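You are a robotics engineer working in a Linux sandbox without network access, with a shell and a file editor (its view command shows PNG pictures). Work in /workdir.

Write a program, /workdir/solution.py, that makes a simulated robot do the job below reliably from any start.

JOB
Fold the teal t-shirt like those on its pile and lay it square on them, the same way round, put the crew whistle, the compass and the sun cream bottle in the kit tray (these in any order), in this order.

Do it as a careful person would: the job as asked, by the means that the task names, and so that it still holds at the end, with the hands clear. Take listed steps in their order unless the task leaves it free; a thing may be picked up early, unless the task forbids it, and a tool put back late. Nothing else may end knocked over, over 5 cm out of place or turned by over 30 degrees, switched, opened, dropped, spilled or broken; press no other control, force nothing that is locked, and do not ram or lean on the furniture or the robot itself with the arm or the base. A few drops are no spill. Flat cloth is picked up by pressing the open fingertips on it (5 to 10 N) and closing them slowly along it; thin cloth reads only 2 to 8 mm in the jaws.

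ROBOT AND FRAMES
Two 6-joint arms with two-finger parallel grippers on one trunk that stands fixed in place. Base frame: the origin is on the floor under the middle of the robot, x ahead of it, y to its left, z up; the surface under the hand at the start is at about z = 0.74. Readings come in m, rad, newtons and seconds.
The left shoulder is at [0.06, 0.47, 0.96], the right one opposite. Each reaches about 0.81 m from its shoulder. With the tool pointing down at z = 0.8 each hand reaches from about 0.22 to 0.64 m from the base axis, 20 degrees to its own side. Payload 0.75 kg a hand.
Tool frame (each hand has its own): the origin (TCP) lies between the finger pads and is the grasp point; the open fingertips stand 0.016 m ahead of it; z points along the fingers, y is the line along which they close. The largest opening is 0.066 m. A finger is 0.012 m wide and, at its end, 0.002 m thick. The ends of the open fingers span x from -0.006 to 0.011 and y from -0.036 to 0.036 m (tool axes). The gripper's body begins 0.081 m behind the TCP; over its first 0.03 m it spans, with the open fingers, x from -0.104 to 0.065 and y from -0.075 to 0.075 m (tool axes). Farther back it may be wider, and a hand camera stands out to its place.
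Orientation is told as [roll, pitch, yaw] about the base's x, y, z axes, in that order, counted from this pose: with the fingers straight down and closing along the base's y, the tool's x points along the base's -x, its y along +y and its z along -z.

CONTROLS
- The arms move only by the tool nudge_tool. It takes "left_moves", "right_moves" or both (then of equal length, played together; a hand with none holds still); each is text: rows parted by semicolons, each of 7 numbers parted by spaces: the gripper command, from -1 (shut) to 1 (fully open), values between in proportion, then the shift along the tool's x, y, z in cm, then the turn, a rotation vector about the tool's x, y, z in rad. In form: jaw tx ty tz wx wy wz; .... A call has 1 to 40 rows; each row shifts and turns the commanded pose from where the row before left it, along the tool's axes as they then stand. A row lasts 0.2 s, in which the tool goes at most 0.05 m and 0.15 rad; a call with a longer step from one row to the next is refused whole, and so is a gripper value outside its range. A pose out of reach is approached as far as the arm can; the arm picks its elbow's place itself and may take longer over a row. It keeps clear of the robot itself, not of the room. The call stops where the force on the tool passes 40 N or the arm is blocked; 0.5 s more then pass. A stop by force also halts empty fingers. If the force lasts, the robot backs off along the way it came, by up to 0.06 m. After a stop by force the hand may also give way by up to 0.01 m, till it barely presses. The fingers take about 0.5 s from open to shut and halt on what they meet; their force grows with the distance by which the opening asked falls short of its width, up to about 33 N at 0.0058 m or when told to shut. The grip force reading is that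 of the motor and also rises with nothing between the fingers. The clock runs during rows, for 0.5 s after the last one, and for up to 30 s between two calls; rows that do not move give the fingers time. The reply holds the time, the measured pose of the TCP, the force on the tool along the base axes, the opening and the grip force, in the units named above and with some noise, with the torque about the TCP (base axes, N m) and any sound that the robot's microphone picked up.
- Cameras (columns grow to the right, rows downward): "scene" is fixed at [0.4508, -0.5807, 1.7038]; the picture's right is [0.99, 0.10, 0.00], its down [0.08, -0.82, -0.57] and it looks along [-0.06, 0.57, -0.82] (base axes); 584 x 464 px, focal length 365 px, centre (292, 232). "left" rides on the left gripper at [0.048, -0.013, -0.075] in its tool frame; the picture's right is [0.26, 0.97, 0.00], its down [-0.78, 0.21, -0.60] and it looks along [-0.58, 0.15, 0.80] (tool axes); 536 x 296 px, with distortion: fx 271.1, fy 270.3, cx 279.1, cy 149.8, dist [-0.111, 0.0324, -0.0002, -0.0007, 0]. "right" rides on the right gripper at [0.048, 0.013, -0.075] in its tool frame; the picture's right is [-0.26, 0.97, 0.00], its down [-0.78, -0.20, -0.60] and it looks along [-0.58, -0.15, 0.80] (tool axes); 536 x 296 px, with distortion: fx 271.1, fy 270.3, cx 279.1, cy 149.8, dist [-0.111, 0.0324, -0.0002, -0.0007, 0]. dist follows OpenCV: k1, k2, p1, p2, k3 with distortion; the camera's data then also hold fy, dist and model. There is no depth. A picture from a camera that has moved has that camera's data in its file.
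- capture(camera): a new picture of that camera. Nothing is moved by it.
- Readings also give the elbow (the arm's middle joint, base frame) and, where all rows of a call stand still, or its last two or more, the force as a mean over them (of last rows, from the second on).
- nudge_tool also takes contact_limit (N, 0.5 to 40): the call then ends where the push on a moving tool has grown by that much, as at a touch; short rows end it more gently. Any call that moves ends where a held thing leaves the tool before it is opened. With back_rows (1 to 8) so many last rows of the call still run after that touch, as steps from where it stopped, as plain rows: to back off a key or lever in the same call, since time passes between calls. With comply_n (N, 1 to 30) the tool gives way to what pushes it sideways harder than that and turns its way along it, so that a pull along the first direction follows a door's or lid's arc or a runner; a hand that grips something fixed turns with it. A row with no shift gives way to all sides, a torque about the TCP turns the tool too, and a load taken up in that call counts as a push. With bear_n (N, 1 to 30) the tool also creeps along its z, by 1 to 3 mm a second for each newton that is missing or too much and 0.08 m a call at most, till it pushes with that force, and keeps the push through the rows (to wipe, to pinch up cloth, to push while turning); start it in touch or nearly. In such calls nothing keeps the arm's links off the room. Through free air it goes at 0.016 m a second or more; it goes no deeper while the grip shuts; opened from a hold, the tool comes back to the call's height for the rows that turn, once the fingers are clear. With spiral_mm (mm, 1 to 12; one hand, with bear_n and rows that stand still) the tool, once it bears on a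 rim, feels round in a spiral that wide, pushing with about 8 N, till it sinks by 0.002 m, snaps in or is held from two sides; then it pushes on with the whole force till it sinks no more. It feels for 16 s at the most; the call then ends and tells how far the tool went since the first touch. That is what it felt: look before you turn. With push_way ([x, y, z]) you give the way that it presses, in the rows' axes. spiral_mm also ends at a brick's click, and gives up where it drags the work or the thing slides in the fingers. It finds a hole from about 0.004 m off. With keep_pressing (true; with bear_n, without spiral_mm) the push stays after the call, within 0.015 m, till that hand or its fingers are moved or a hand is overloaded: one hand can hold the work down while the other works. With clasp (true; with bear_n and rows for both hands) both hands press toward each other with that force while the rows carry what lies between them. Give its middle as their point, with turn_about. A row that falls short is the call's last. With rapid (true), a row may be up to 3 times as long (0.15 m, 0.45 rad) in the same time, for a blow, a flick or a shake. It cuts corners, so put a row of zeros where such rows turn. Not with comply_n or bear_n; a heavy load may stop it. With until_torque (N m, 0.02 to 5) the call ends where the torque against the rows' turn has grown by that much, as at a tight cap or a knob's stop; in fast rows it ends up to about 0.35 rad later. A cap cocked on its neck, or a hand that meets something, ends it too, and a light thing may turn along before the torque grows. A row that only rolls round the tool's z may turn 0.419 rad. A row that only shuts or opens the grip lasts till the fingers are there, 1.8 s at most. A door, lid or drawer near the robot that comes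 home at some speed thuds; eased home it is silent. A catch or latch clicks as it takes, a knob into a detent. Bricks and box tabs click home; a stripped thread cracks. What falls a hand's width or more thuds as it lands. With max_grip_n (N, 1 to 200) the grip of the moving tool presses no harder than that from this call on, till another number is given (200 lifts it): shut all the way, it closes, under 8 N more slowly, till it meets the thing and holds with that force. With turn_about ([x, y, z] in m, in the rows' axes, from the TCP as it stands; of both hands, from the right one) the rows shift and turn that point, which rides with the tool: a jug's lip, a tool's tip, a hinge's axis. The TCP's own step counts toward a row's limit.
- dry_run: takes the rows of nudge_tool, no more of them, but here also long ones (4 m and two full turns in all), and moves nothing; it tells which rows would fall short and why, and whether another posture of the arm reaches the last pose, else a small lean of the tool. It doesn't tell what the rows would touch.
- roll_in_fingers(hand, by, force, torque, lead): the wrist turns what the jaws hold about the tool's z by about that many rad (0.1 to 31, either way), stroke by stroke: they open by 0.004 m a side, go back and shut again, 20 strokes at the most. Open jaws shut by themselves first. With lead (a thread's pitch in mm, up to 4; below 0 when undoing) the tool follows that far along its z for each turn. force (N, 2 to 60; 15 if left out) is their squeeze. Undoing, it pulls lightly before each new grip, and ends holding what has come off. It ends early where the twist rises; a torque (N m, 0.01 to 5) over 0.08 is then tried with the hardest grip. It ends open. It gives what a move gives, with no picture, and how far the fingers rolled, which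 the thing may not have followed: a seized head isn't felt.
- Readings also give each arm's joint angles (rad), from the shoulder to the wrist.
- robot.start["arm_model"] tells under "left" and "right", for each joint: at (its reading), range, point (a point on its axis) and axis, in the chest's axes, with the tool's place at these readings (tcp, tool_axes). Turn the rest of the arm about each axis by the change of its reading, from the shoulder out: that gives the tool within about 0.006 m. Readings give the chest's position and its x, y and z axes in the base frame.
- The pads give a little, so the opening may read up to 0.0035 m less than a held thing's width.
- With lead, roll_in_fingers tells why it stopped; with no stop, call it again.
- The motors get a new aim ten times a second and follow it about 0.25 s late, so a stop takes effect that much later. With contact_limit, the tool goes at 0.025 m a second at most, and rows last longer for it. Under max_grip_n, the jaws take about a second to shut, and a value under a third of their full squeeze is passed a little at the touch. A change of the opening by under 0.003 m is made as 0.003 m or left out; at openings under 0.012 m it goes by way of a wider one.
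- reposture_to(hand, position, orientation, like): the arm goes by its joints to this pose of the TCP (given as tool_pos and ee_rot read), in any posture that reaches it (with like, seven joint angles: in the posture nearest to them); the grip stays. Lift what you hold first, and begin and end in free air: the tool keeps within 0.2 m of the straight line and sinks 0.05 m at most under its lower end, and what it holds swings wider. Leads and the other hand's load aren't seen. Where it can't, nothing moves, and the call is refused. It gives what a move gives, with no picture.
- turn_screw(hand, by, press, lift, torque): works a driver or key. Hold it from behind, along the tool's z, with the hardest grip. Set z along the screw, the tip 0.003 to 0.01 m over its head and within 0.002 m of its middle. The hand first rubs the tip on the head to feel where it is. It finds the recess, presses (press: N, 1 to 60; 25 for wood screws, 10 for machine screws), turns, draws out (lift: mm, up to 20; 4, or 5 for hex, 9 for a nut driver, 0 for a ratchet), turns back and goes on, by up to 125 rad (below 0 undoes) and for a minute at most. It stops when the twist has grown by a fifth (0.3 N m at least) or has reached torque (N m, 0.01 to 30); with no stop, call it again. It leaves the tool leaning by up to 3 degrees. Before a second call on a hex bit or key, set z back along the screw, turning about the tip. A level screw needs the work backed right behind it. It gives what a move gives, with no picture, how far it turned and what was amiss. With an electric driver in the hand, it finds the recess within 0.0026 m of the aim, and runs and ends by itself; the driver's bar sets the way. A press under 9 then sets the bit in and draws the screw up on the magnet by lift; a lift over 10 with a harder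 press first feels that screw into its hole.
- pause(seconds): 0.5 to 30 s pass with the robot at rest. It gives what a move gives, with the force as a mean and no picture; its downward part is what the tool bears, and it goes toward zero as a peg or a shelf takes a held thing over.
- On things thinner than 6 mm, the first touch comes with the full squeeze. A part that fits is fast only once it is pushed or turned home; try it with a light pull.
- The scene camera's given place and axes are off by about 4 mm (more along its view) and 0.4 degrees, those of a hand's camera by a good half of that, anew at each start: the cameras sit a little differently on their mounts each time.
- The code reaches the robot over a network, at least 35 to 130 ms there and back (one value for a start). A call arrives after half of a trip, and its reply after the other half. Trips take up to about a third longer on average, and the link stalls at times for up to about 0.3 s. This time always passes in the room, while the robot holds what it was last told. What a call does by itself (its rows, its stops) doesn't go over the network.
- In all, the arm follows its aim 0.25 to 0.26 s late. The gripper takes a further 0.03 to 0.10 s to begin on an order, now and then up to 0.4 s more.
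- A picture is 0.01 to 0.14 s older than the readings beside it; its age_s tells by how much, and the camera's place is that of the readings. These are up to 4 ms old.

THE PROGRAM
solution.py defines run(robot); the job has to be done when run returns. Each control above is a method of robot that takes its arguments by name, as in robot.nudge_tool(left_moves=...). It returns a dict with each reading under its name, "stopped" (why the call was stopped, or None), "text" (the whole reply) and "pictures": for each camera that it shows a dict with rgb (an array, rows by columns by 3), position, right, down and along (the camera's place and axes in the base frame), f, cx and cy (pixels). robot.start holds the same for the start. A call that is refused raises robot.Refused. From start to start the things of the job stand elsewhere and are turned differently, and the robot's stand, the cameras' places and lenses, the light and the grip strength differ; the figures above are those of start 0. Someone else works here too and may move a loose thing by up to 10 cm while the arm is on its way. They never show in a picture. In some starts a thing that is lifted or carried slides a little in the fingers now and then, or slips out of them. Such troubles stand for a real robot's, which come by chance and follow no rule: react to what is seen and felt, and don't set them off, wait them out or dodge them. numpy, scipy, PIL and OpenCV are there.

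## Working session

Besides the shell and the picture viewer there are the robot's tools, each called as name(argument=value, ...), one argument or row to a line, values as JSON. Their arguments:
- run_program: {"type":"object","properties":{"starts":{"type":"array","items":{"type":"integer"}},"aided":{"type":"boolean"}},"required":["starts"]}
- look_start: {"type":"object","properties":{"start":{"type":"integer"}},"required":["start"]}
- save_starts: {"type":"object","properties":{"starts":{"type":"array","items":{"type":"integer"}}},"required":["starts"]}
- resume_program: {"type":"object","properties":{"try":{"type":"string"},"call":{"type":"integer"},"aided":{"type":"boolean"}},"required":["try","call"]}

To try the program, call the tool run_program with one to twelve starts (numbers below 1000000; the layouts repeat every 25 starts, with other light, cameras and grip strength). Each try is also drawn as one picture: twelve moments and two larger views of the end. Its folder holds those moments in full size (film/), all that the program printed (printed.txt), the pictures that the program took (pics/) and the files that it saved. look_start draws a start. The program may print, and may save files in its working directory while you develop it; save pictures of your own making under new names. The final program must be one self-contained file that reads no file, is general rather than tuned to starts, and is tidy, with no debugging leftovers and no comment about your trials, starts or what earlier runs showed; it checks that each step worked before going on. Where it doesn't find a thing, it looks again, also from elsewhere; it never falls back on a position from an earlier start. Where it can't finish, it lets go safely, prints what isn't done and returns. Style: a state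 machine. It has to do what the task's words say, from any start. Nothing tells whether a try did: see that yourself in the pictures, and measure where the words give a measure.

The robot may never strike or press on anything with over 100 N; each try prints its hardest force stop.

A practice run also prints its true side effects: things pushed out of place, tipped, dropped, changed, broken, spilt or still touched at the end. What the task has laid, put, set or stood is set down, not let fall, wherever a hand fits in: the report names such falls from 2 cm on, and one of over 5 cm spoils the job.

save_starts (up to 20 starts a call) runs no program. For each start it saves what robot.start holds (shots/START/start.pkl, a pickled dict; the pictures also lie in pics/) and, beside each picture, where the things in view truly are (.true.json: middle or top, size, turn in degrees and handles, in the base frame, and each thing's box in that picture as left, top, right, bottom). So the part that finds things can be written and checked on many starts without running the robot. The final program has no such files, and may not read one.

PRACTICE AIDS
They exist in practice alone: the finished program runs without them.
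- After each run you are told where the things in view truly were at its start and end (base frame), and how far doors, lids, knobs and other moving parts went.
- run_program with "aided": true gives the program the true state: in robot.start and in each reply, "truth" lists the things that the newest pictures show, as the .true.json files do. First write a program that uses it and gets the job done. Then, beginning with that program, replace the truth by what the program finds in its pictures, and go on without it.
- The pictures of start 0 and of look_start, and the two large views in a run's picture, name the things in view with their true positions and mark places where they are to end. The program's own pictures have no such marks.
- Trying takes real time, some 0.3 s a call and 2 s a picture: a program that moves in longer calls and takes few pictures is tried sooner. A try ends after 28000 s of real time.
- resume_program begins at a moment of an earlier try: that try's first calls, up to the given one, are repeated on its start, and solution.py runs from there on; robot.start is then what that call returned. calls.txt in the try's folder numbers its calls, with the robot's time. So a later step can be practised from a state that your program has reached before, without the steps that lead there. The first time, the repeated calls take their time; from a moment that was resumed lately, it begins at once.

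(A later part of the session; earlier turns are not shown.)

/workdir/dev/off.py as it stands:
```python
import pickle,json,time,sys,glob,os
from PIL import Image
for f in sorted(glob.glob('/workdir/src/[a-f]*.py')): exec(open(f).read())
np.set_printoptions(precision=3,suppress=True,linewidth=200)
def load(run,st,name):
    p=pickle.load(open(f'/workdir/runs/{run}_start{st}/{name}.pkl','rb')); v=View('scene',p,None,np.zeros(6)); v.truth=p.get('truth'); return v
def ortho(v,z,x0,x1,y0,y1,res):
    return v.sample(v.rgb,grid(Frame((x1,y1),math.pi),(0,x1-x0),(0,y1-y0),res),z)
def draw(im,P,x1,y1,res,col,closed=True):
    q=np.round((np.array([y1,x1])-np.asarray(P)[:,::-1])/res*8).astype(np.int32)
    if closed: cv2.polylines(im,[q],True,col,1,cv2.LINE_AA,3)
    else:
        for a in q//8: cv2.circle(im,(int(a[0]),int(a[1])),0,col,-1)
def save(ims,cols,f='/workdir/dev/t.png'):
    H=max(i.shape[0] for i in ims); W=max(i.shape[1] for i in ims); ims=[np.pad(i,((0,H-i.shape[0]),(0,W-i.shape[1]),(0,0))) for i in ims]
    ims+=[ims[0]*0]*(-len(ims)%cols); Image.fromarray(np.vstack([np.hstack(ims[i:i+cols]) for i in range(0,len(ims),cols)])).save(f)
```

run_program(
  starts=[730,731,732,734,736,737,739,740,742,744,745,746],
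  aided=true,
)

```text
start 730: the program ran to its end; ended at 283 s after 155 calls; force stops 0; side effects: none; picture: runs/047_start730/film.png
truly, at the start (base frame, m): teal t-shirt middle [0.461, 0.05, 0.742], its own corners (two of the hem, then the upper outer ends) [[0.23, -0.117, 0.742], [0.23, 0.216, 0.742], [0.576, 0.302, 0.743], [0.576, -0.202, 0.743]], the middle of its top edge [0.664, 0.05, 0.742], 100% lying open; crew whistle middle [0.578, 0.362, 0.75], turned -48.0 degrees; kit tray top [0.316, 0.346, 0.744], turned -89.0 degrees; compass middle [0.392, 0.502, 0.749], turned 116.0 degrees; sun cream bottle middle [0.645, -0.343, 0.783], turned -10.0 degrees; kit tray middle [0.316, 0.346, 0.757], turned -89.0 degrees; folded teal t-shirt middle [0.357, -0.295, 0.771], turned -99.0 degrees; folded teal t-shirt middle [0.355, -0.296, 0.75], turned -101.0 degrees
truly, at the end (base frame, m): teal t-shirt middle [0.345, -0.298, 0.794], its own corners (two of the hem, then the upper outer ends) [[0.428, -0.293, 0.792], [0.42, -0.333, 0.792], [0.396, -0.27, 0.792], [0.373, -0.346, 0.796]], the middle of its top edge [0.455, -0.308, 0.783], 27% lying open; crew whistle middle [0.341, 0.312, 0.754], turned 2.0 degrees; kit tray top [0.316, 0.346, 0.744], turned -89.0 degrees; compass middle [0.334, 0.372, 0.753], turned 26.0 degrees; sun cream bottle middle [0.276, 0.348, 0.787], turned 0.0 degrees; kit tray middle [0.316, 0.346, 0.757], turned -89.0 degrees; folded teal t-shirt middle [0.357, -0.295, 0.771], turned -99.0 degrees; folded teal t-shirt middle [0.355, -0.296, 0.75], turned -101.0 degrees
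The job is done.

start 731: the program ran to its end; ended at 282 s after 152 calls; force stops 0; side effects: none; picture: runs/047_start731/film.png
truly, at the start (base frame, m): teal t-shirt middle [0.461, 0.05, 0.742], its own corners (two of the hem, then the upper outer ends) [[0.229, -0.117, 0.742], [0.23, 0.216, 0.742], [0.576, 0.302, 0.743], [0.576, -0.203, 0.743]], the middle of its top edge [0.664, 0.05, 0.742], 100% lying open; crew whistle middle [0.445, 0.542, 0.75], turned -91.0 degrees; kit tray top [0.394, 0.361, 0.744], turned -84.0 degrees; compass middle [0.28, 0.527, 0.749], turned -58.0 degrees; sun cream bottle middle [0.636, -0.304, 0.783], turned -4.0 degrees; kit tray middle [0.394, 0.361, 0.757], turned -84.0 degrees; folded teal t-shirt middle [0.357, -0.309, 0.771], turned -97.0 degrees; folded teal t-shirt middle [0.355, -0.312, 0.75], turned -99.0 degrees
truly, at the end (base frame, m): teal t-shirt middle [0.348, -0.306, 0.795], its own corners (two of the hem, then the upper outer ends) [[0.428, -0.285, 0.79], [0.423, -0.337, 0.791], [0.38, -0.311, 0.79], [0.369, -0.363, 0.795]], the middle of its top edge [0.461, -0.328, 0.783], 27% lying open; crew whistle middle [0.418, 0.324, 0.754], turned 4.0 degrees; kit tray top [0.394, 0.361, 0.744], turned -84.0 degrees; compass middle [0.409, 0.384, 0.753], turned -142.0 degrees; sun cream bottle middle [0.356, 0.357, 0.787], turned 4.0 degrees; folded teal t-shirt middle [0.357, -0.31, 0.771], turned -96.0 degrees; kit tray middle [0.394, 0.361, 0.757], turned -84.0 degrees; folded teal t-shirt middle [0.355, -0.312, 0.75], turned -99.0 degrees
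The job is done.

start 732: the program ran to its end; ended at 277 s after 156 calls; force stops 0; side effects: none; picture: runs/047_start732/film.png
truly, at the start (base frame, m): teal t-shirt middle [0.461, 0.05, 0.742], its own corners (two of the hem, then the upper outer ends) [[0.23, -0.117, 0.742], [0.23, 0.216, 0.742], [0.576, 0.302, 0.743], [0.576, -0.202, 0.743]], the middle of its top edge [0.664, 0.05, 0.742], 100% lying open; crew whistle middle [0.576, 0.355, 0.75], turned -175.0 degrees; kit tray top [0.316, 0.361, 0.744], turned -91.0 degrees; compass middle [0.41, 0.532, 0.749], turned 24.0 degrees; sun cream bottle middle [0.609, -0.261, 0.783], turned -82.0 degrees; kit tray middle [0.316, 0.361, 0.757], turned -91.0 degrees; folded teal t-shirt middle [0.353, -0.32, 0.771], turned -83.0 degrees; folded teal t-shirt middle [0.353, -0.313, 0.75], turned -86.0 degrees
truly, at the end (base frame, m): teal t-shirt middle [0.343, -0.327, 0.795], its own corners (two of the hem, then the upper outer ends) [[0.419, -0.29, 0.792], [0.421, -0.338, 0.791], [0.384, -0.296, 0.79], [0.386, -0.373, 0.8]], the middle of its top edge [0.455, -0.321, 0.783], 27% lying open; crew whistle middle [0.337, 0.328, 0.754], turned -180.0 degrees; kit tray top [0.316, 0.361, 0.744], turned -91.0 degrees; compass middle [0.332, 0.391, 0.753], turned -66.0 degrees; sun cream bottle middle [0.275, 0.367, 0.787], turned 2.0 degrees; kit tray middle [0.316, 0.361, 0.757], turned -91.0 degrees; folded teal t-shirt middle [0.353, -0.321, 0.771], turned -83.0 degrees; folded teal t-shirt middle [0.353, -0.313, 0.75], turned -86.0 degrees
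pass_on: the sun cream bottle met something on its way down
The job is done.

start 734: the program ran to its end; ended at 298 s after 168 calls; force stops 0; side effects: none; picture: runs/047_start734/film.png
truly, at the start (base frame, m): teal t-shirt middle [0.461, 0.05, 0.742], its own corners (two of the hem, then the upper outer ends) [[0.229, -0.117, 0.742], [0.23, 0.216, 0.742], [0.576, 0.302, 0.743], [0.576, -0.203, 0.743]], the middle of its top edge [0.664, 0.05, 0.742], 100% lying open; crew whistle middle [0.267, 0.516, 0.75], turned -11.0 degrees; kit tray top [0.363, 0.368, 0.744], turned -123.0 degrees; compass middle [0.333, 0.638, 0.749], turned 39.0 degrees; sun cream bottle middle [0.577, -0.355, 0.783], turned 83.0 degrees; kit tray middle [0.363, 0.368, 0.757], turned -123.0 degrees; folded teal t-shirt middle [0.352, -0.295, 0.771], turned -100.0 degrees; folded teal t-shirt middle [0.35, -0.296, 0.75], turned -103.0 degrees
truly, at the end (base frame, m): teal t-shirt middle [0.336, -0.294, 0.795], its own corners (two of the hem, then the upper outer ends) [[0.409, -0.284, 0.79], [0.409, -0.334, 0.793], [0.376, -0.264, 0.791], [0.36, -0.31, 0.792]], the middle of its top edge [0.446, -0.318, 0.791], 29% lying open; crew whistle middle [0.363, 0.329, 0.754], turned -33.0 degrees; kit tray top [0.363, 0.368, 0.744], turned -123.0 degrees; compass middle [0.397, 0.384, 0.753], turned 94.0 degrees; sun cream bottle middle [0.333, 0.39, 0.787], turned -34.0 degrees; kit tray middle [0.363, 0.368, 0.757], turned -123.0 degrees; folded teal t-shirt middle [0.351, -0.3, 0.771], turned -99.0 degrees; folded teal t-shirt middle [0.35, -0.297, 0.75], turned -103.0 degrees
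pick_up: the fingers missed the compass
The job is done.

start 736: the program ran to its end; ended at 325 s after 193 calls; force stops 0; side effects: none; picture: runs/047_start736/film.png
truly, at the start (base frame, m): teal t-shirt middle [0.461, 0.05, 0.742], its own corners (two of the hem, then the upper outer ends) [[0.23, -0.117, 0.742], [0.23, 0.216, 0.742], [0.576, 0.302, 0.743], [0.576, -0.202, 0.743]], the middle of its top edge [0.664, 0.05, 0.742], 100% lying open; crew whistle middle [0.504, 0.405, 0.75], turned -114.0 degrees; kit tray top [0.307, 0.371, 0.744], turned -94.0 degrees; compass middle [0.401, 0.532, 0.749], turned -59.0 degrees; sun cream bottle middle [0.62, -0.297, 0.783], turned 171.0 degrees; kit tray middle [0.307, 0.371, 0.757], turned -94.0 degrees; folded teal t-shirt middle [0.387, -0.32, 0.771], turned -92.0 degrees; folded teal t-shirt middle [0.385, -0.319, 0.75], turned -95.0 degrees
truly, at the end (base frame, m): teal t-shirt middle [0.377, -0.325, 0.795], its own corners (two of the hem, then the upper outer ends) [[0.45, -0.299, 0.791], [0.446, -0.341, 0.79], [0.425, -0.324, 0.786], [0.408, -0.38, 0.796]], the middle of its top edge [0.492, -0.335, 0.784], 27% lying open; crew whistle middle [0.317, 0.416, 0.754], turned 171.0 degrees; kit tray top [0.303, 0.462, 0.744], turned -98.0 degrees; compass middle [0.326, 0.483, 0.753], turned 24.0 degrees; sun cream bottle middle [0.269, 0.466, 0.787], turned 169.0 degrees; kit tray middle [0.303, 0.462, 0.757], turned -98.0 degrees; folded teal t-shirt middle [0.387, -0.32, 0.771], turned -92.0 degrees; folded teal t-shirt middle [0.385, -0.319, 0.75], turned -95.0 degrees
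put_in_tray: the sun cream bottle met something on its way down
pass_on: the sun cream bottle met something on its way down
The job is done.

start 737: the program ran to its end; ended at 284 s after 154 calls; force stops 0; side effects: none; picture: runs/047_start737/film.png
truly, at the start (base frame, m): teal t-shirt middle [0.461, 0.05, 0.742], its own corners (two of the hem, then the upper outer ends) [[0.229, -0.117, 0.742], [0.23, 0.216, 0.742], [0.576, 0.302, 0.743], [0.576, -0.203, 0.743]], the middle of its top edge [0.664, 0.05, 0.742], 100% lying open; crew whistle middle [0.47, 0.489, 0.75], turned 68.0 degrees; kit tray top [0.333, 0.372, 0.744], turned -15.0 degrees; compass middle [0.325, 0.584, 0.749], turned -53.0 degrees; sun cream bottle middle [0.564, -0.266, 0.783], turned -154.0 degrees; kit tray middle [0.333, 0.372, 0.757], turned -15.0 degrees; folded teal t-shirt middle [0.345, -0.293, 0.771], turned -90.0 degrees; folded teal t-shirt middle [0.344, -0.291, 0.75], turned -93.0 degrees
truly, at the end (base frame, m): teal t-shirt middle [0.334, -0.298, 0.795], its own corners (two of the hem, then the upper outer ends) [[0.403, -0.268, 0.791], [0.402, -0.312, 0.79], [0.378, -0.288, 0.787], [0.35, -0.318, 0.794]], the middle of its top edge [0.452, -0.302, 0.783], 29% lying open; crew whistle middle [0.346, 0.333, 0.754], turned -13.0 degrees; kit tray top [0.333, 0.372, 0.744], turned -15.0 degrees; compass middle [0.359, 0.402, 0.753], turned 21.0 degrees; sun cream bottle middle [0.296, 0.384, 0.787], turned 163.0 degrees; kit tray middle [0.333, 0.372, 0.757], turned -15.0 degrees; folded teal t-shirt middle [0.345, -0.293, 0.771], turned -90.0 degrees; folded teal t-shirt middle [0.344, -0.291, 0.75], turned -93.0 degrees
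The job is done.

start 739: the program ran to its end; ended at 288 s after 169 calls; force stops 0; side effects: none; picture: runs/047_start739/film.png
truly, at the start (base frame, m): teal t-shirt middle [0.461, 0.05, 0.742], its own corners (two of the hem, then the upper outer ends) [[0.229, -0.117, 0.742], [0.23, 0.216, 0.742], [0.576, 0.302, 0.743], [0.576, -0.203, 0.743]], the middle of its top edge [0.664, 0.05, 0.742], 100% lying open; crew whistle middle [0.401, 0.584, 0.75], turned 111.0 degrees; kit tray top [0.399, 0.366, 0.744], turned -89.0 degrees; compass middle [0.242, 0.535, 0.749], turned 64.0 degrees; sun cream bottle middle [0.536, -0.416, 0.783], turned -91.0 degrees; kit tray middle [0.399, 0.366, 0.757], turned -89.0 degrees; folded teal t-shirt middle [0.363, -0.288, 0.771], turned -93.0 degrees; folded teal t-shirt middle [0.361, -0.288, 0.75], turned -96.0 degrees
truly, at the end (base frame, m): teal t-shirt middle [0.352, -0.289, 0.794], its own corners (two of the hem, then the upper outer ends) [[0.436, -0.259, 0.793], [0.43, -0.299, 0.793], [0.408, -0.259, 0.794], [0.387, -0.336, 0.795]], the middle of its top edge [0.46, -0.28, 0.783], 27% lying open; crew whistle middle [0.421, 0.334, 0.754], turned 179.0 degrees; kit tray top [0.399, 0.366, 0.744], turned -89.0 degrees; compass middle [0.418, 0.401, 0.753], turned -26.0 degrees; sun cream bottle middle [0.365, 0.37, 0.787], turned -1.0 degrees; kit tray middle [0.399, 0.366, 0.757], turned -89.0 degrees; folded teal t-shirt middle [0.363, -0.288, 0.771], turned -93.0 degrees; folded teal t-shirt middle [0.361, -0.288, 0.75], turned -96.0 degrees
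The job is done.

start 740: the program ran to its end; ended at 296 s after 163 calls; force stops 0; side effects: none; picture: runs/047_start740/film.png
truly, at the start (base frame, m): teal t-shirt middle [0.461, 0.05, 0.742], its own corners (two of the hem, then the upper outer ends) [[0.229, -0.117, 0.742], [0.23, 0.216, 0.742], [0.576, 0.302, 0.743], [0.576, -0.203, 0.743]], the middle of its top edge [0.664, 0.05, 0.742], 100% lying open; crew whistle middle [0.426, 0.519, 0.75], turned 171.0 degrees; kit tray top [0.352, 0.353, 0.744], turned -72.0 degrees; compass middle [0.309, 0.632, 0.749], turned -23.0 degrees; sun cream bottle middle [0.545, -0.274, 0.783], turned -41.0 degrees; kit tray middle [0.352, 0.353, 0.757], turned -72.0 degrees; folded teal t-shirt middle [0.349, -0.297, 0.771], turned -85.0 degrees; folded teal t-shirt middle [0.349, -0.291, 0.75], turned -87.0 degrees
truly, at the end (base frame, m): teal t-shirt middle [0.34, -0.307, 0.794], its own corners (two of the hem, then the upper outer ends) [[0.412, -0.273, 0.791], [0.416, -0.319, 0.791], [0.384, -0.269, 0.79], [0.365, -0.365, 0.796]], the middle of its top edge [0.46, -0.299, 0.783], 28% lying open; crew whistle middle [0.388, 0.33, 0.754], turned -161.0 degrees; kit tray top [0.352, 0.353, 0.744], turned -72.0 degrees; compass middle [0.362, 0.384, 0.753], turned -92.0 degrees; sun cream bottle middle [0.32, 0.34, 0.787], turned 21.0 degrees; kit tray middle [0.352, 0.353, 0.757], turned -72.0 degrees; folded teal t-shirt middle [0.349, -0.297, 0.771], turned -85.0 degrees; folded teal t-shirt middle [0.349, -0.291, 0.75], turned -87.0 degrees
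The job is done.

start 742: the program ran to its end; ended at 273 s after 153 calls; force stops 0; side effects: none; picture: runs/047_start742/film.png
truly, at the start (base frame, m): teal t-shirt middle [0.461, 0.05, 0.742], its own corners (two of the hem, then the upper outer ends) [[0.229, -0.117, 0.742], [0.23, 0.216, 0.742], [0.576, 0.302, 0.743], [0.576, -0.203, 0.743]], the middle of its top edge [0.664, 0.05, 0.742], 100% lying open; crew whistle middle [0.526, 0.451, 0.75], turned 164.0 degrees; kit tray top [0.316, 0.355, 0.744], turned -83.0 degrees; compass middle [0.292, 0.576, 0.749], turned -165.0 degrees; sun cream bottle middle [0.54, -0.305, 0.783], turned -29.0 degrees; kit tray middle [0.316, 0.355, 0.757], turned -83.0 degrees; folded teal t-shirt middle [0.348, -0.291, 0.771], turned -93.0 degrees; folded teal t-shirt middle [0.347, -0.29, 0.75], turned -95.0 degrees
truly, at the end (base frame, m): teal t-shirt middle [0.337, -0.291, 0.795], its own corners (two of the hem, then the upper outer ends) [[0.419, -0.262, 0.791], [0.421, -0.318, 0.794], [0.368, -0.262, 0.79], [0.359, -0.336, 0.796]], the middle of its top edge [0.452, -0.297, 0.783], 28% lying open; crew whistle middle [0.34, 0.326, 0.754], turned 176.0 degrees; kit tray top [0.316, 0.355, 0.744], turned -83.0 degrees; compass middle [0.326, 0.384, 0.753], turned 111.0 degrees; sun cream bottle middle [0.275, 0.356, 0.787], turned 4.0 degrees; kit tray middle [0.316, 0.355, 0.757], turned -83.0 degrees; folded teal t-shirt middle [0.348, -0.293, 0.771], turned -92.0 degrees; folded teal t-shirt middle [0.347, -0.29, 0.75], turned -95.0 degrees
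The job is done.

start 744: the program ran to its end; ended at 273 s after 151 calls; force stops 0; side effects: none; picture: runs/047_start744/film.png
truly, at the start (base frame, m): teal t-shirt middle [0.461, 0.05, 0.742], its own corners (two of the hem, then the upper outer ends) [[0.229, -0.117, 0.742], [0.23, 0.216, 0.742], [0.576, 0.302, 0.743], [0.576, -0.203, 0.743]], the middle of its top edge [0.664, 0.05, 0.742], 100% lying open; crew whistle middle [0.378, 0.521, 0.75], turned -171.0 degrees; kit tray top [0.339, 0.381, 0.744], turned -110.0 degrees; compass middle [0.302, 0.588, 0.749], turned -1.0 degrees; sun cream bottle middle [0.699, -0.309, 0.783], turned -34.0 degrees; kit tray middle [0.339, 0.381, 0.757], turned -110.0 degrees; folded teal t-shirt middle [0.402, -0.342, 0.771], turned -106.0 degrees; folded teal t-shirt middle [0.401, -0.339, 0.75], turned -109.0 degrees
truly, at the end (base frame, m): teal t-shirt middle [0.393, -0.347, 0.794], its own corners (two of the hem, then the upper outer ends) [[0.475, -0.346, 0.791], [0.456, -0.391, 0.791], [0.447, -0.363, 0.787], [0.402, -0.418, 0.803]], the middle of its top edge [0.505, -0.381, 0.783], 27% lying open; crew whistle middle [0.346, 0.337, 0.754], turned 160.0 degrees; kit tray top [0.337, 0.375, 0.744], turned -111.0 degrees; compass middle [0.368, 0.397, 0.753], turned 68.0 degrees; sun cream bottle middle [0.302, 0.389, 0.787], turned -19.0 degrees; kit tray middle [0.337, 0.375, 0.757], turned -111.0 degrees; folded teal t-shirt middle [0.402, -0.342, 0.771], turned -106.0 degrees; folded teal t-shirt middle [0.401, -0.339, 0.75], turned -109.0 degrees
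The job is done.

start 745: the program ran to its end; ended at 323 s after 180 calls; force stops 1, the hardest at 50 N; side effects: none; picture: runs/047_start745/film.png
truly, at the start (base frame, m): teal t-shirt middle [0.461, -0.05, 0.742], its own corners (two of the hem, then the upper outer ends) [[0.229, -0.217, 0.742], [0.23, 0.116, 0.742], [0.576, 0.202, 0.743], [0.576, -0.303, 0.743]], the middle of its top edge [0.664, -0.05, 0.742], 100% lying open; crew whistle middle [0.281, 0.403, 0.75], turned 14.0 degrees; kit tray top [0.525, 0.41, 0.744], turned 168.0 degrees; compass middle [0.383, 0.48, 0.749], turned 83.0 degrees; sun cream bottle middle [0.638, -0.316, 0.783], turned 172.0 degrees; kit tray middle [0.525, 0.41, 0.757], turned 168.0 degrees
truly, at the end (base frame, m): teal t-shirt middle [0.406, -0.389, 0.79], its own corners (two of the hem, then the upper outer ends) [[0.394, -0.322, 0.757], [0.414, -0.343, 0.787], [0.461, -0.345, 0.777], [0.484, -0.403, 0.789]], the middle of its top edge [0.496, -0.325, 0.783], 27% lying open; crew whistle middle [0.546, 0.365, 0.754], turned -12.0 degrees; kit tray top [0.525, 0.41, 0.744], turned 168.0 degrees; compass middle [0.551, 0.439, 0.753], turned 163.0 degrees; sun cream bottle middle [0.493, 0.418, 0.787], turned 165.0 degrees; folded teal t-shirt middle [0.415, -0.458, 0.771], turned -91.0 degrees; folded teal t-shirt middle [0.414, -0.44, 0.75], turned -96.0 degrees; kit tray middle [0.525, 0.41, 0.757], turned 168.0 degrees
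pick_up: the fingers missed the whistle
Not done: the t-shirt is not folded square onto its pile

start 746: the program ran to its end; ended at 300 s after 163 calls; force stops 0; side effects: none; picture: runs/047_start746/film.png
truly, at the start (base frame, m): teal t-shirt middle [0.411, 0.05, 0.742], its own corners (two of the hem, then the upper outer ends) [[0.18, -0.117, 0.742], [0.18, 0.216, 0.742], [0.526, 0.302, 0.743], [0.526, -0.202, 0.743]], the middle of its top edge [0.614, 0.05, 0.742], 100% lying open; crew whistle middle [0.483, 0.526, 0.75], turned 106.0 degrees; kit tray top [0.389, 0.394, 0.744], turned -92.0 degrees; compass middle [0.284, 0.582, 0.749], turned 115.0 degrees; sun cream bottle middle [0.55, -0.385, 0.783], turned -133.0 degrees; kit tray middle [0.389, 0.394, 0.757], turned -92.0 degrees; folded teal t-shirt middle [0.292, -0.297, 0.771], turned -93.0 degrees; folded teal t-shirt middle [0.291, -0.297, 0.75], turned -96.0 degrees
truly, at the end (base frame, m): teal t-shirt middle [0.279, -0.301, 0.795], its own corners (two of the hem, then the upper outer ends) [[0.352, -0.283, 0.791], [0.345, -0.332, 0.79], [0.333, -0.269, 0.792], [0.294, -0.299, 0.791]], the middle of its top edge [0.398, -0.298, 0.783], 28% lying open; crew whistle middle [0.405, 0.344, 0.754], turned 175.0 degrees; kit tray top [0.392, 0.387, 0.744], turned -93.0 degrees; compass middle [0.41, 0.413, 0.753], turned 158.0 degrees; sun cream bottle middle [0.354, 0.383, 0.787], turned 174.0 degrees; kit tray middle [0.392, 0.387, 0.757], turned -93.0 degrees; folded teal t-shirt middle [0.292, -0.298, 0.771], turned -93.0 degrees; folded teal t-shirt middle [0.291, -0.297, 0.75], turned -96.0 degrees
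pick_up: the fingers missed the compass
The job is done.
```

```bash
cd /workdir && python dev/q.py 047; sed -n '/STATE check_packet/,/STATE check_tray/p' runs/047_start745/log.txt | cut -c1-220 | head -90
```

```text
730 l pile-0.16 hem_v -13 -10 -9 hem_u 181 | pre -51 361 +0.05 | top+0.04 neck 99 2 hem 69 -7 C -103 -95 95 -99 91 75 -108 85 z0.821 slab 0 0
731 l pile-0.10 hem_v +13 +13 +11 hem_u 175 | pre -36 370 -0.05 | top-0.06 neck 105 -7 hem 68 6 C -97 -76 93 -86 97 85 -110 88 z0.828 slab 0 -1
732 l pile+0.12 hem_v +1 +4 +10 hem_u 182 | pre 27 361 +0.04 | top-0.03 neck 101 -12 hem 67 -1 C -100 -93 92 -99 99 74 -113 80 z0.830 slab 0 -1
734 l pile-0.16 hem_v -2 -0 +3 hem_u 174 | pre -44 368 +0.08 | top-0.00 neck 97 -3 hem 59 0 C -100 -100 95 -79 84 99 -117 95 z0.825 slab 0 -5
736 l pile-0.03 hem_v +27 +12 +11 hem_u 174 | pre -54 374 +0.13 | top-0.06 neck 105 -11 hem 61 2 C -98 -86 96 -87 101 70 -107 89 z0.833 slab 0 0
737 l pile+0.00 hem_v +7 +13 +10 hem_u 165 | pre 24 354 -0.09 | top-0.03 neck 107 -9 hem 58 3 C -104 -95 95 -89 104 70 -105 90 z0.825 slab 0 0
739 l pile-0.05 hem_v -3 -1 +2 hem_u 181 | pre -1 356 -0.00 | top+0.10 neck 96 13 hem 69 13 C -93 -92 94 -92 78 100 -112 77 z0.825 slab 0 0
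740 l pile+0.09 hem_v +10 +5 +6 hem_u 176 | pre 33 329 +0.22 | top-0.01 neck 110 -12 hem 65 -5 C -98 -101 107 -93 103 60 -110 83 z0.824 slab 0 0
742 l pile-0.03 hem_v +1 +1 +6 hem_u 181 | pre -9 350 +0.03 | top-0.01 neck 104 0 hem 72 6 C -99 -91 93 -92 73 102 -109 94 z0.825 slab 0 -2
744 l pile-0.28 hem_v -9 -6 -0 hem_u 179 | pre -140 400 -0.02 | top-0.03 neck 110 -9 hem 68 -8 C -102 -90 92 -103 107 62 -108 86 z0.827 slab 0 0
745 r pile-0.02 hem_v -44 -43 +46 hem_u 82 | pre -70 413 +0.52 | top+0.62 neck 79 134 hem -13 125 C -29 -55 93 84 53 181 -146 87 z0.831 slab -1 -19
746 l pile-0.05 hem_v -12 -8 -9 hem_u 172 | pre 43 360 +0.12 | top+0.06 neck 106 6 hem 57 -7 C -101 -93 92 -97 95 81 -116 79 z0.828 slab 0 -1
mean [  -2.   -2.    7.    5.  102.    8.  -94.  -89.   95.  -78.   90.   88. -113.   86.  827.]
std  [17. 15. 13. 18.  8. 39. 20. 12.  4. 49. 15. 31. 10.  5.  3.]
STATE check_packet c72
park       c73 t=132/1859 l [0.3   0.5   0.977] e=[-0. -0. -3.] yaw=0.0 tilt=0 F=[4. 0. 0.] gap=0.0349
look_down  c74 t=135/1863 r [ 0.368 -0.058  1.058] e=[-0. -1. -2.] yaw=-1.6 tilt=24 F=[-4. -4. -3.] gap=0.0659
   pic check_packet_r0 c75
   measure_packet check_packet_r0 (0.501,-0.002,3.35) L=0.243 W=0.172 rel [-0.024 -0.048] 0.21
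look_down  c76 t=138/1868 r [ 0.383 -0.336  1.081] e=[1. 1. 1.] yaw=-1.6 tilt=25 F=[6. 1. 2.] gap=0.0659
   pic check_packet_r1 c77
   measure_packet check_packet_r1 (0.303,-0.429,-0.10) L=0.223 W=0.182 rel [-0.002 -0.003] -0.03
look_down  c78 t=140/1872 r [ 0.42  -0.439  1.078] e=[-1.  2. -2.] yaw=-1.6 tilt=24 F=[-5.  1. -4.] gap=0.0659
   pic check_packet_r2 c79
   measure_packet check_packet_r2 (0.304,-0.433,-0.08) L=0.220 W=0.178 rel [-0.     0.004] -0.01
STATE swing c79
hover      c80 t=146/1882 r [ 0.494 -0.004  0.817] e=[ 2. -0.  3.] yaw=1.8 tilt=26 F=[2. 3. 2.] gap=0.0536
press_and_ c81 t=148/1887 r [ 0.49  -0.006  0.776] e=[-2. -2. -3.] yaw=1.8 tilt=25 F=[-6. -6.  2.] gap=0.0536
press_and_ c82 t=149/1918 r [ 0.493 -0.002  0.746] e=[ 1.  2. 12.] yaw=1.8 tilt=27 F=[ 5.  3. 14.] gap=0.0544
press_and_ c83 t=151/1961 r [ 0.472 -0.007  0.747] e=[ 6.  3. 16.] yaw=1.8 tilt=25 F=[10.  8.  4.] gap=0.0076
   press_and_close PINCH swing {'r': 0.0076}
draw       c85 t=162/2086 r [ 0.266 -0.022  0.761] e=[1. 2. 3.] yaw=-1.4 tilt=6 F=[-4. -7.  1.] gap=0.0065
let_go     c87 t=164/2103 r [ 0.251 -0.026  0.843] e=[ 1.  1. -1.] yaw=-1.4 tilt=6 F=[-0. -1. -2.] gap=0.0245
STATE check_packet c87
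look_down  c88 t=167/2105 r [ 0.348 -0.045  1.065] e=[-3. -3.  5.] yaw=-1.6 tilt=25 F=[-0.  1. -3.] gap=0.0659
   pic check_packet_r3 c89
   measure_packet check_packet_r3 (0.245,-0.037,0.21) L=0.250 W=0.160 rel [ 0.006 -0.009] 0.27
look_down  c90 t=170/2108 r [ 0.417 -0.446  1.078] e=[ 2.  2. -2.] yaw=-1.6 tilt=24 F=[-5.  1. -4.] gap=0.0659
   pic check_packet_r4 c91
   measure_packet check_packet_r4 (0.304,-0.433,-0.08) L=0.220 W=0.177 rel [-0.     0.008] -0.01
STATE stack c91
hover      c92 t=174/2112 r [ 0.362 -0.081  0.815] e=[-2. -1.  0.] yaw=0.2 tilt=8 F=[1. 2. 2.] gap=0.063
press_and_ c93 t=175/2113 r [ 0.362 -0.08   0.78 ] e=[-2. -0. -0.] yaw=0.2 tilt=7 F=[1. 1. 1.] gap=0.063
press_and_ c94 t=177/2123 r [ 0.366 -0.08   0.742] e=[ 2. -0.  1.] yaw=0.2 tilt=7 F=[-4. -4. 10.] gap=0.0634
press_and_ c95 t=179/2141 r [ 0.364 -0.049  0.74 ] e=[7. 1. 5.] yaw=0.2 tilt=25 F=[ 1. -1. 10.] gap=0.0079
   press_and_close PINCH stack {'r': 0.0079}
draw       c96 t=185/2201 r [ 0.401 -0.486  0.801] e=[ 2.  0. -1.] yaw=-0.1 tilt=0 F=[-0.  0.  3.] gap=0.0065
let_go     c98 t=188/2228 r [ 0.4   -0.514  0.89 ] e=[3. 2. 2.] yaw=-0.1 tilt=1 F=[ 0.  0. -3.] gap=0.0245
STATE check_stack c98
look_down  c99 t=192/2232 r [ 0.417 -0.411  1.101] e=[-0. -3.  1.] yaw=-1.6 tilt=24 F=[-1.  0. -4.] gap=0.0659
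   pic check_stack_r0 c100
   lie_on_pile STACK (np.float64(0.055086675552795866), np.False_)
look_down  c101 t=194/2236 r [ 0.424 -0.405  1.096] e=[ 2.  0. -4.] yaw=-0.7 tilt=25 F=[-7.  0. -4.] gap=0.0659
   pic check_stack_r1 c102
   lie_on_pile STACK (np.float64(0.056213633045304634), np.False_)
STATE check_tray c102
```

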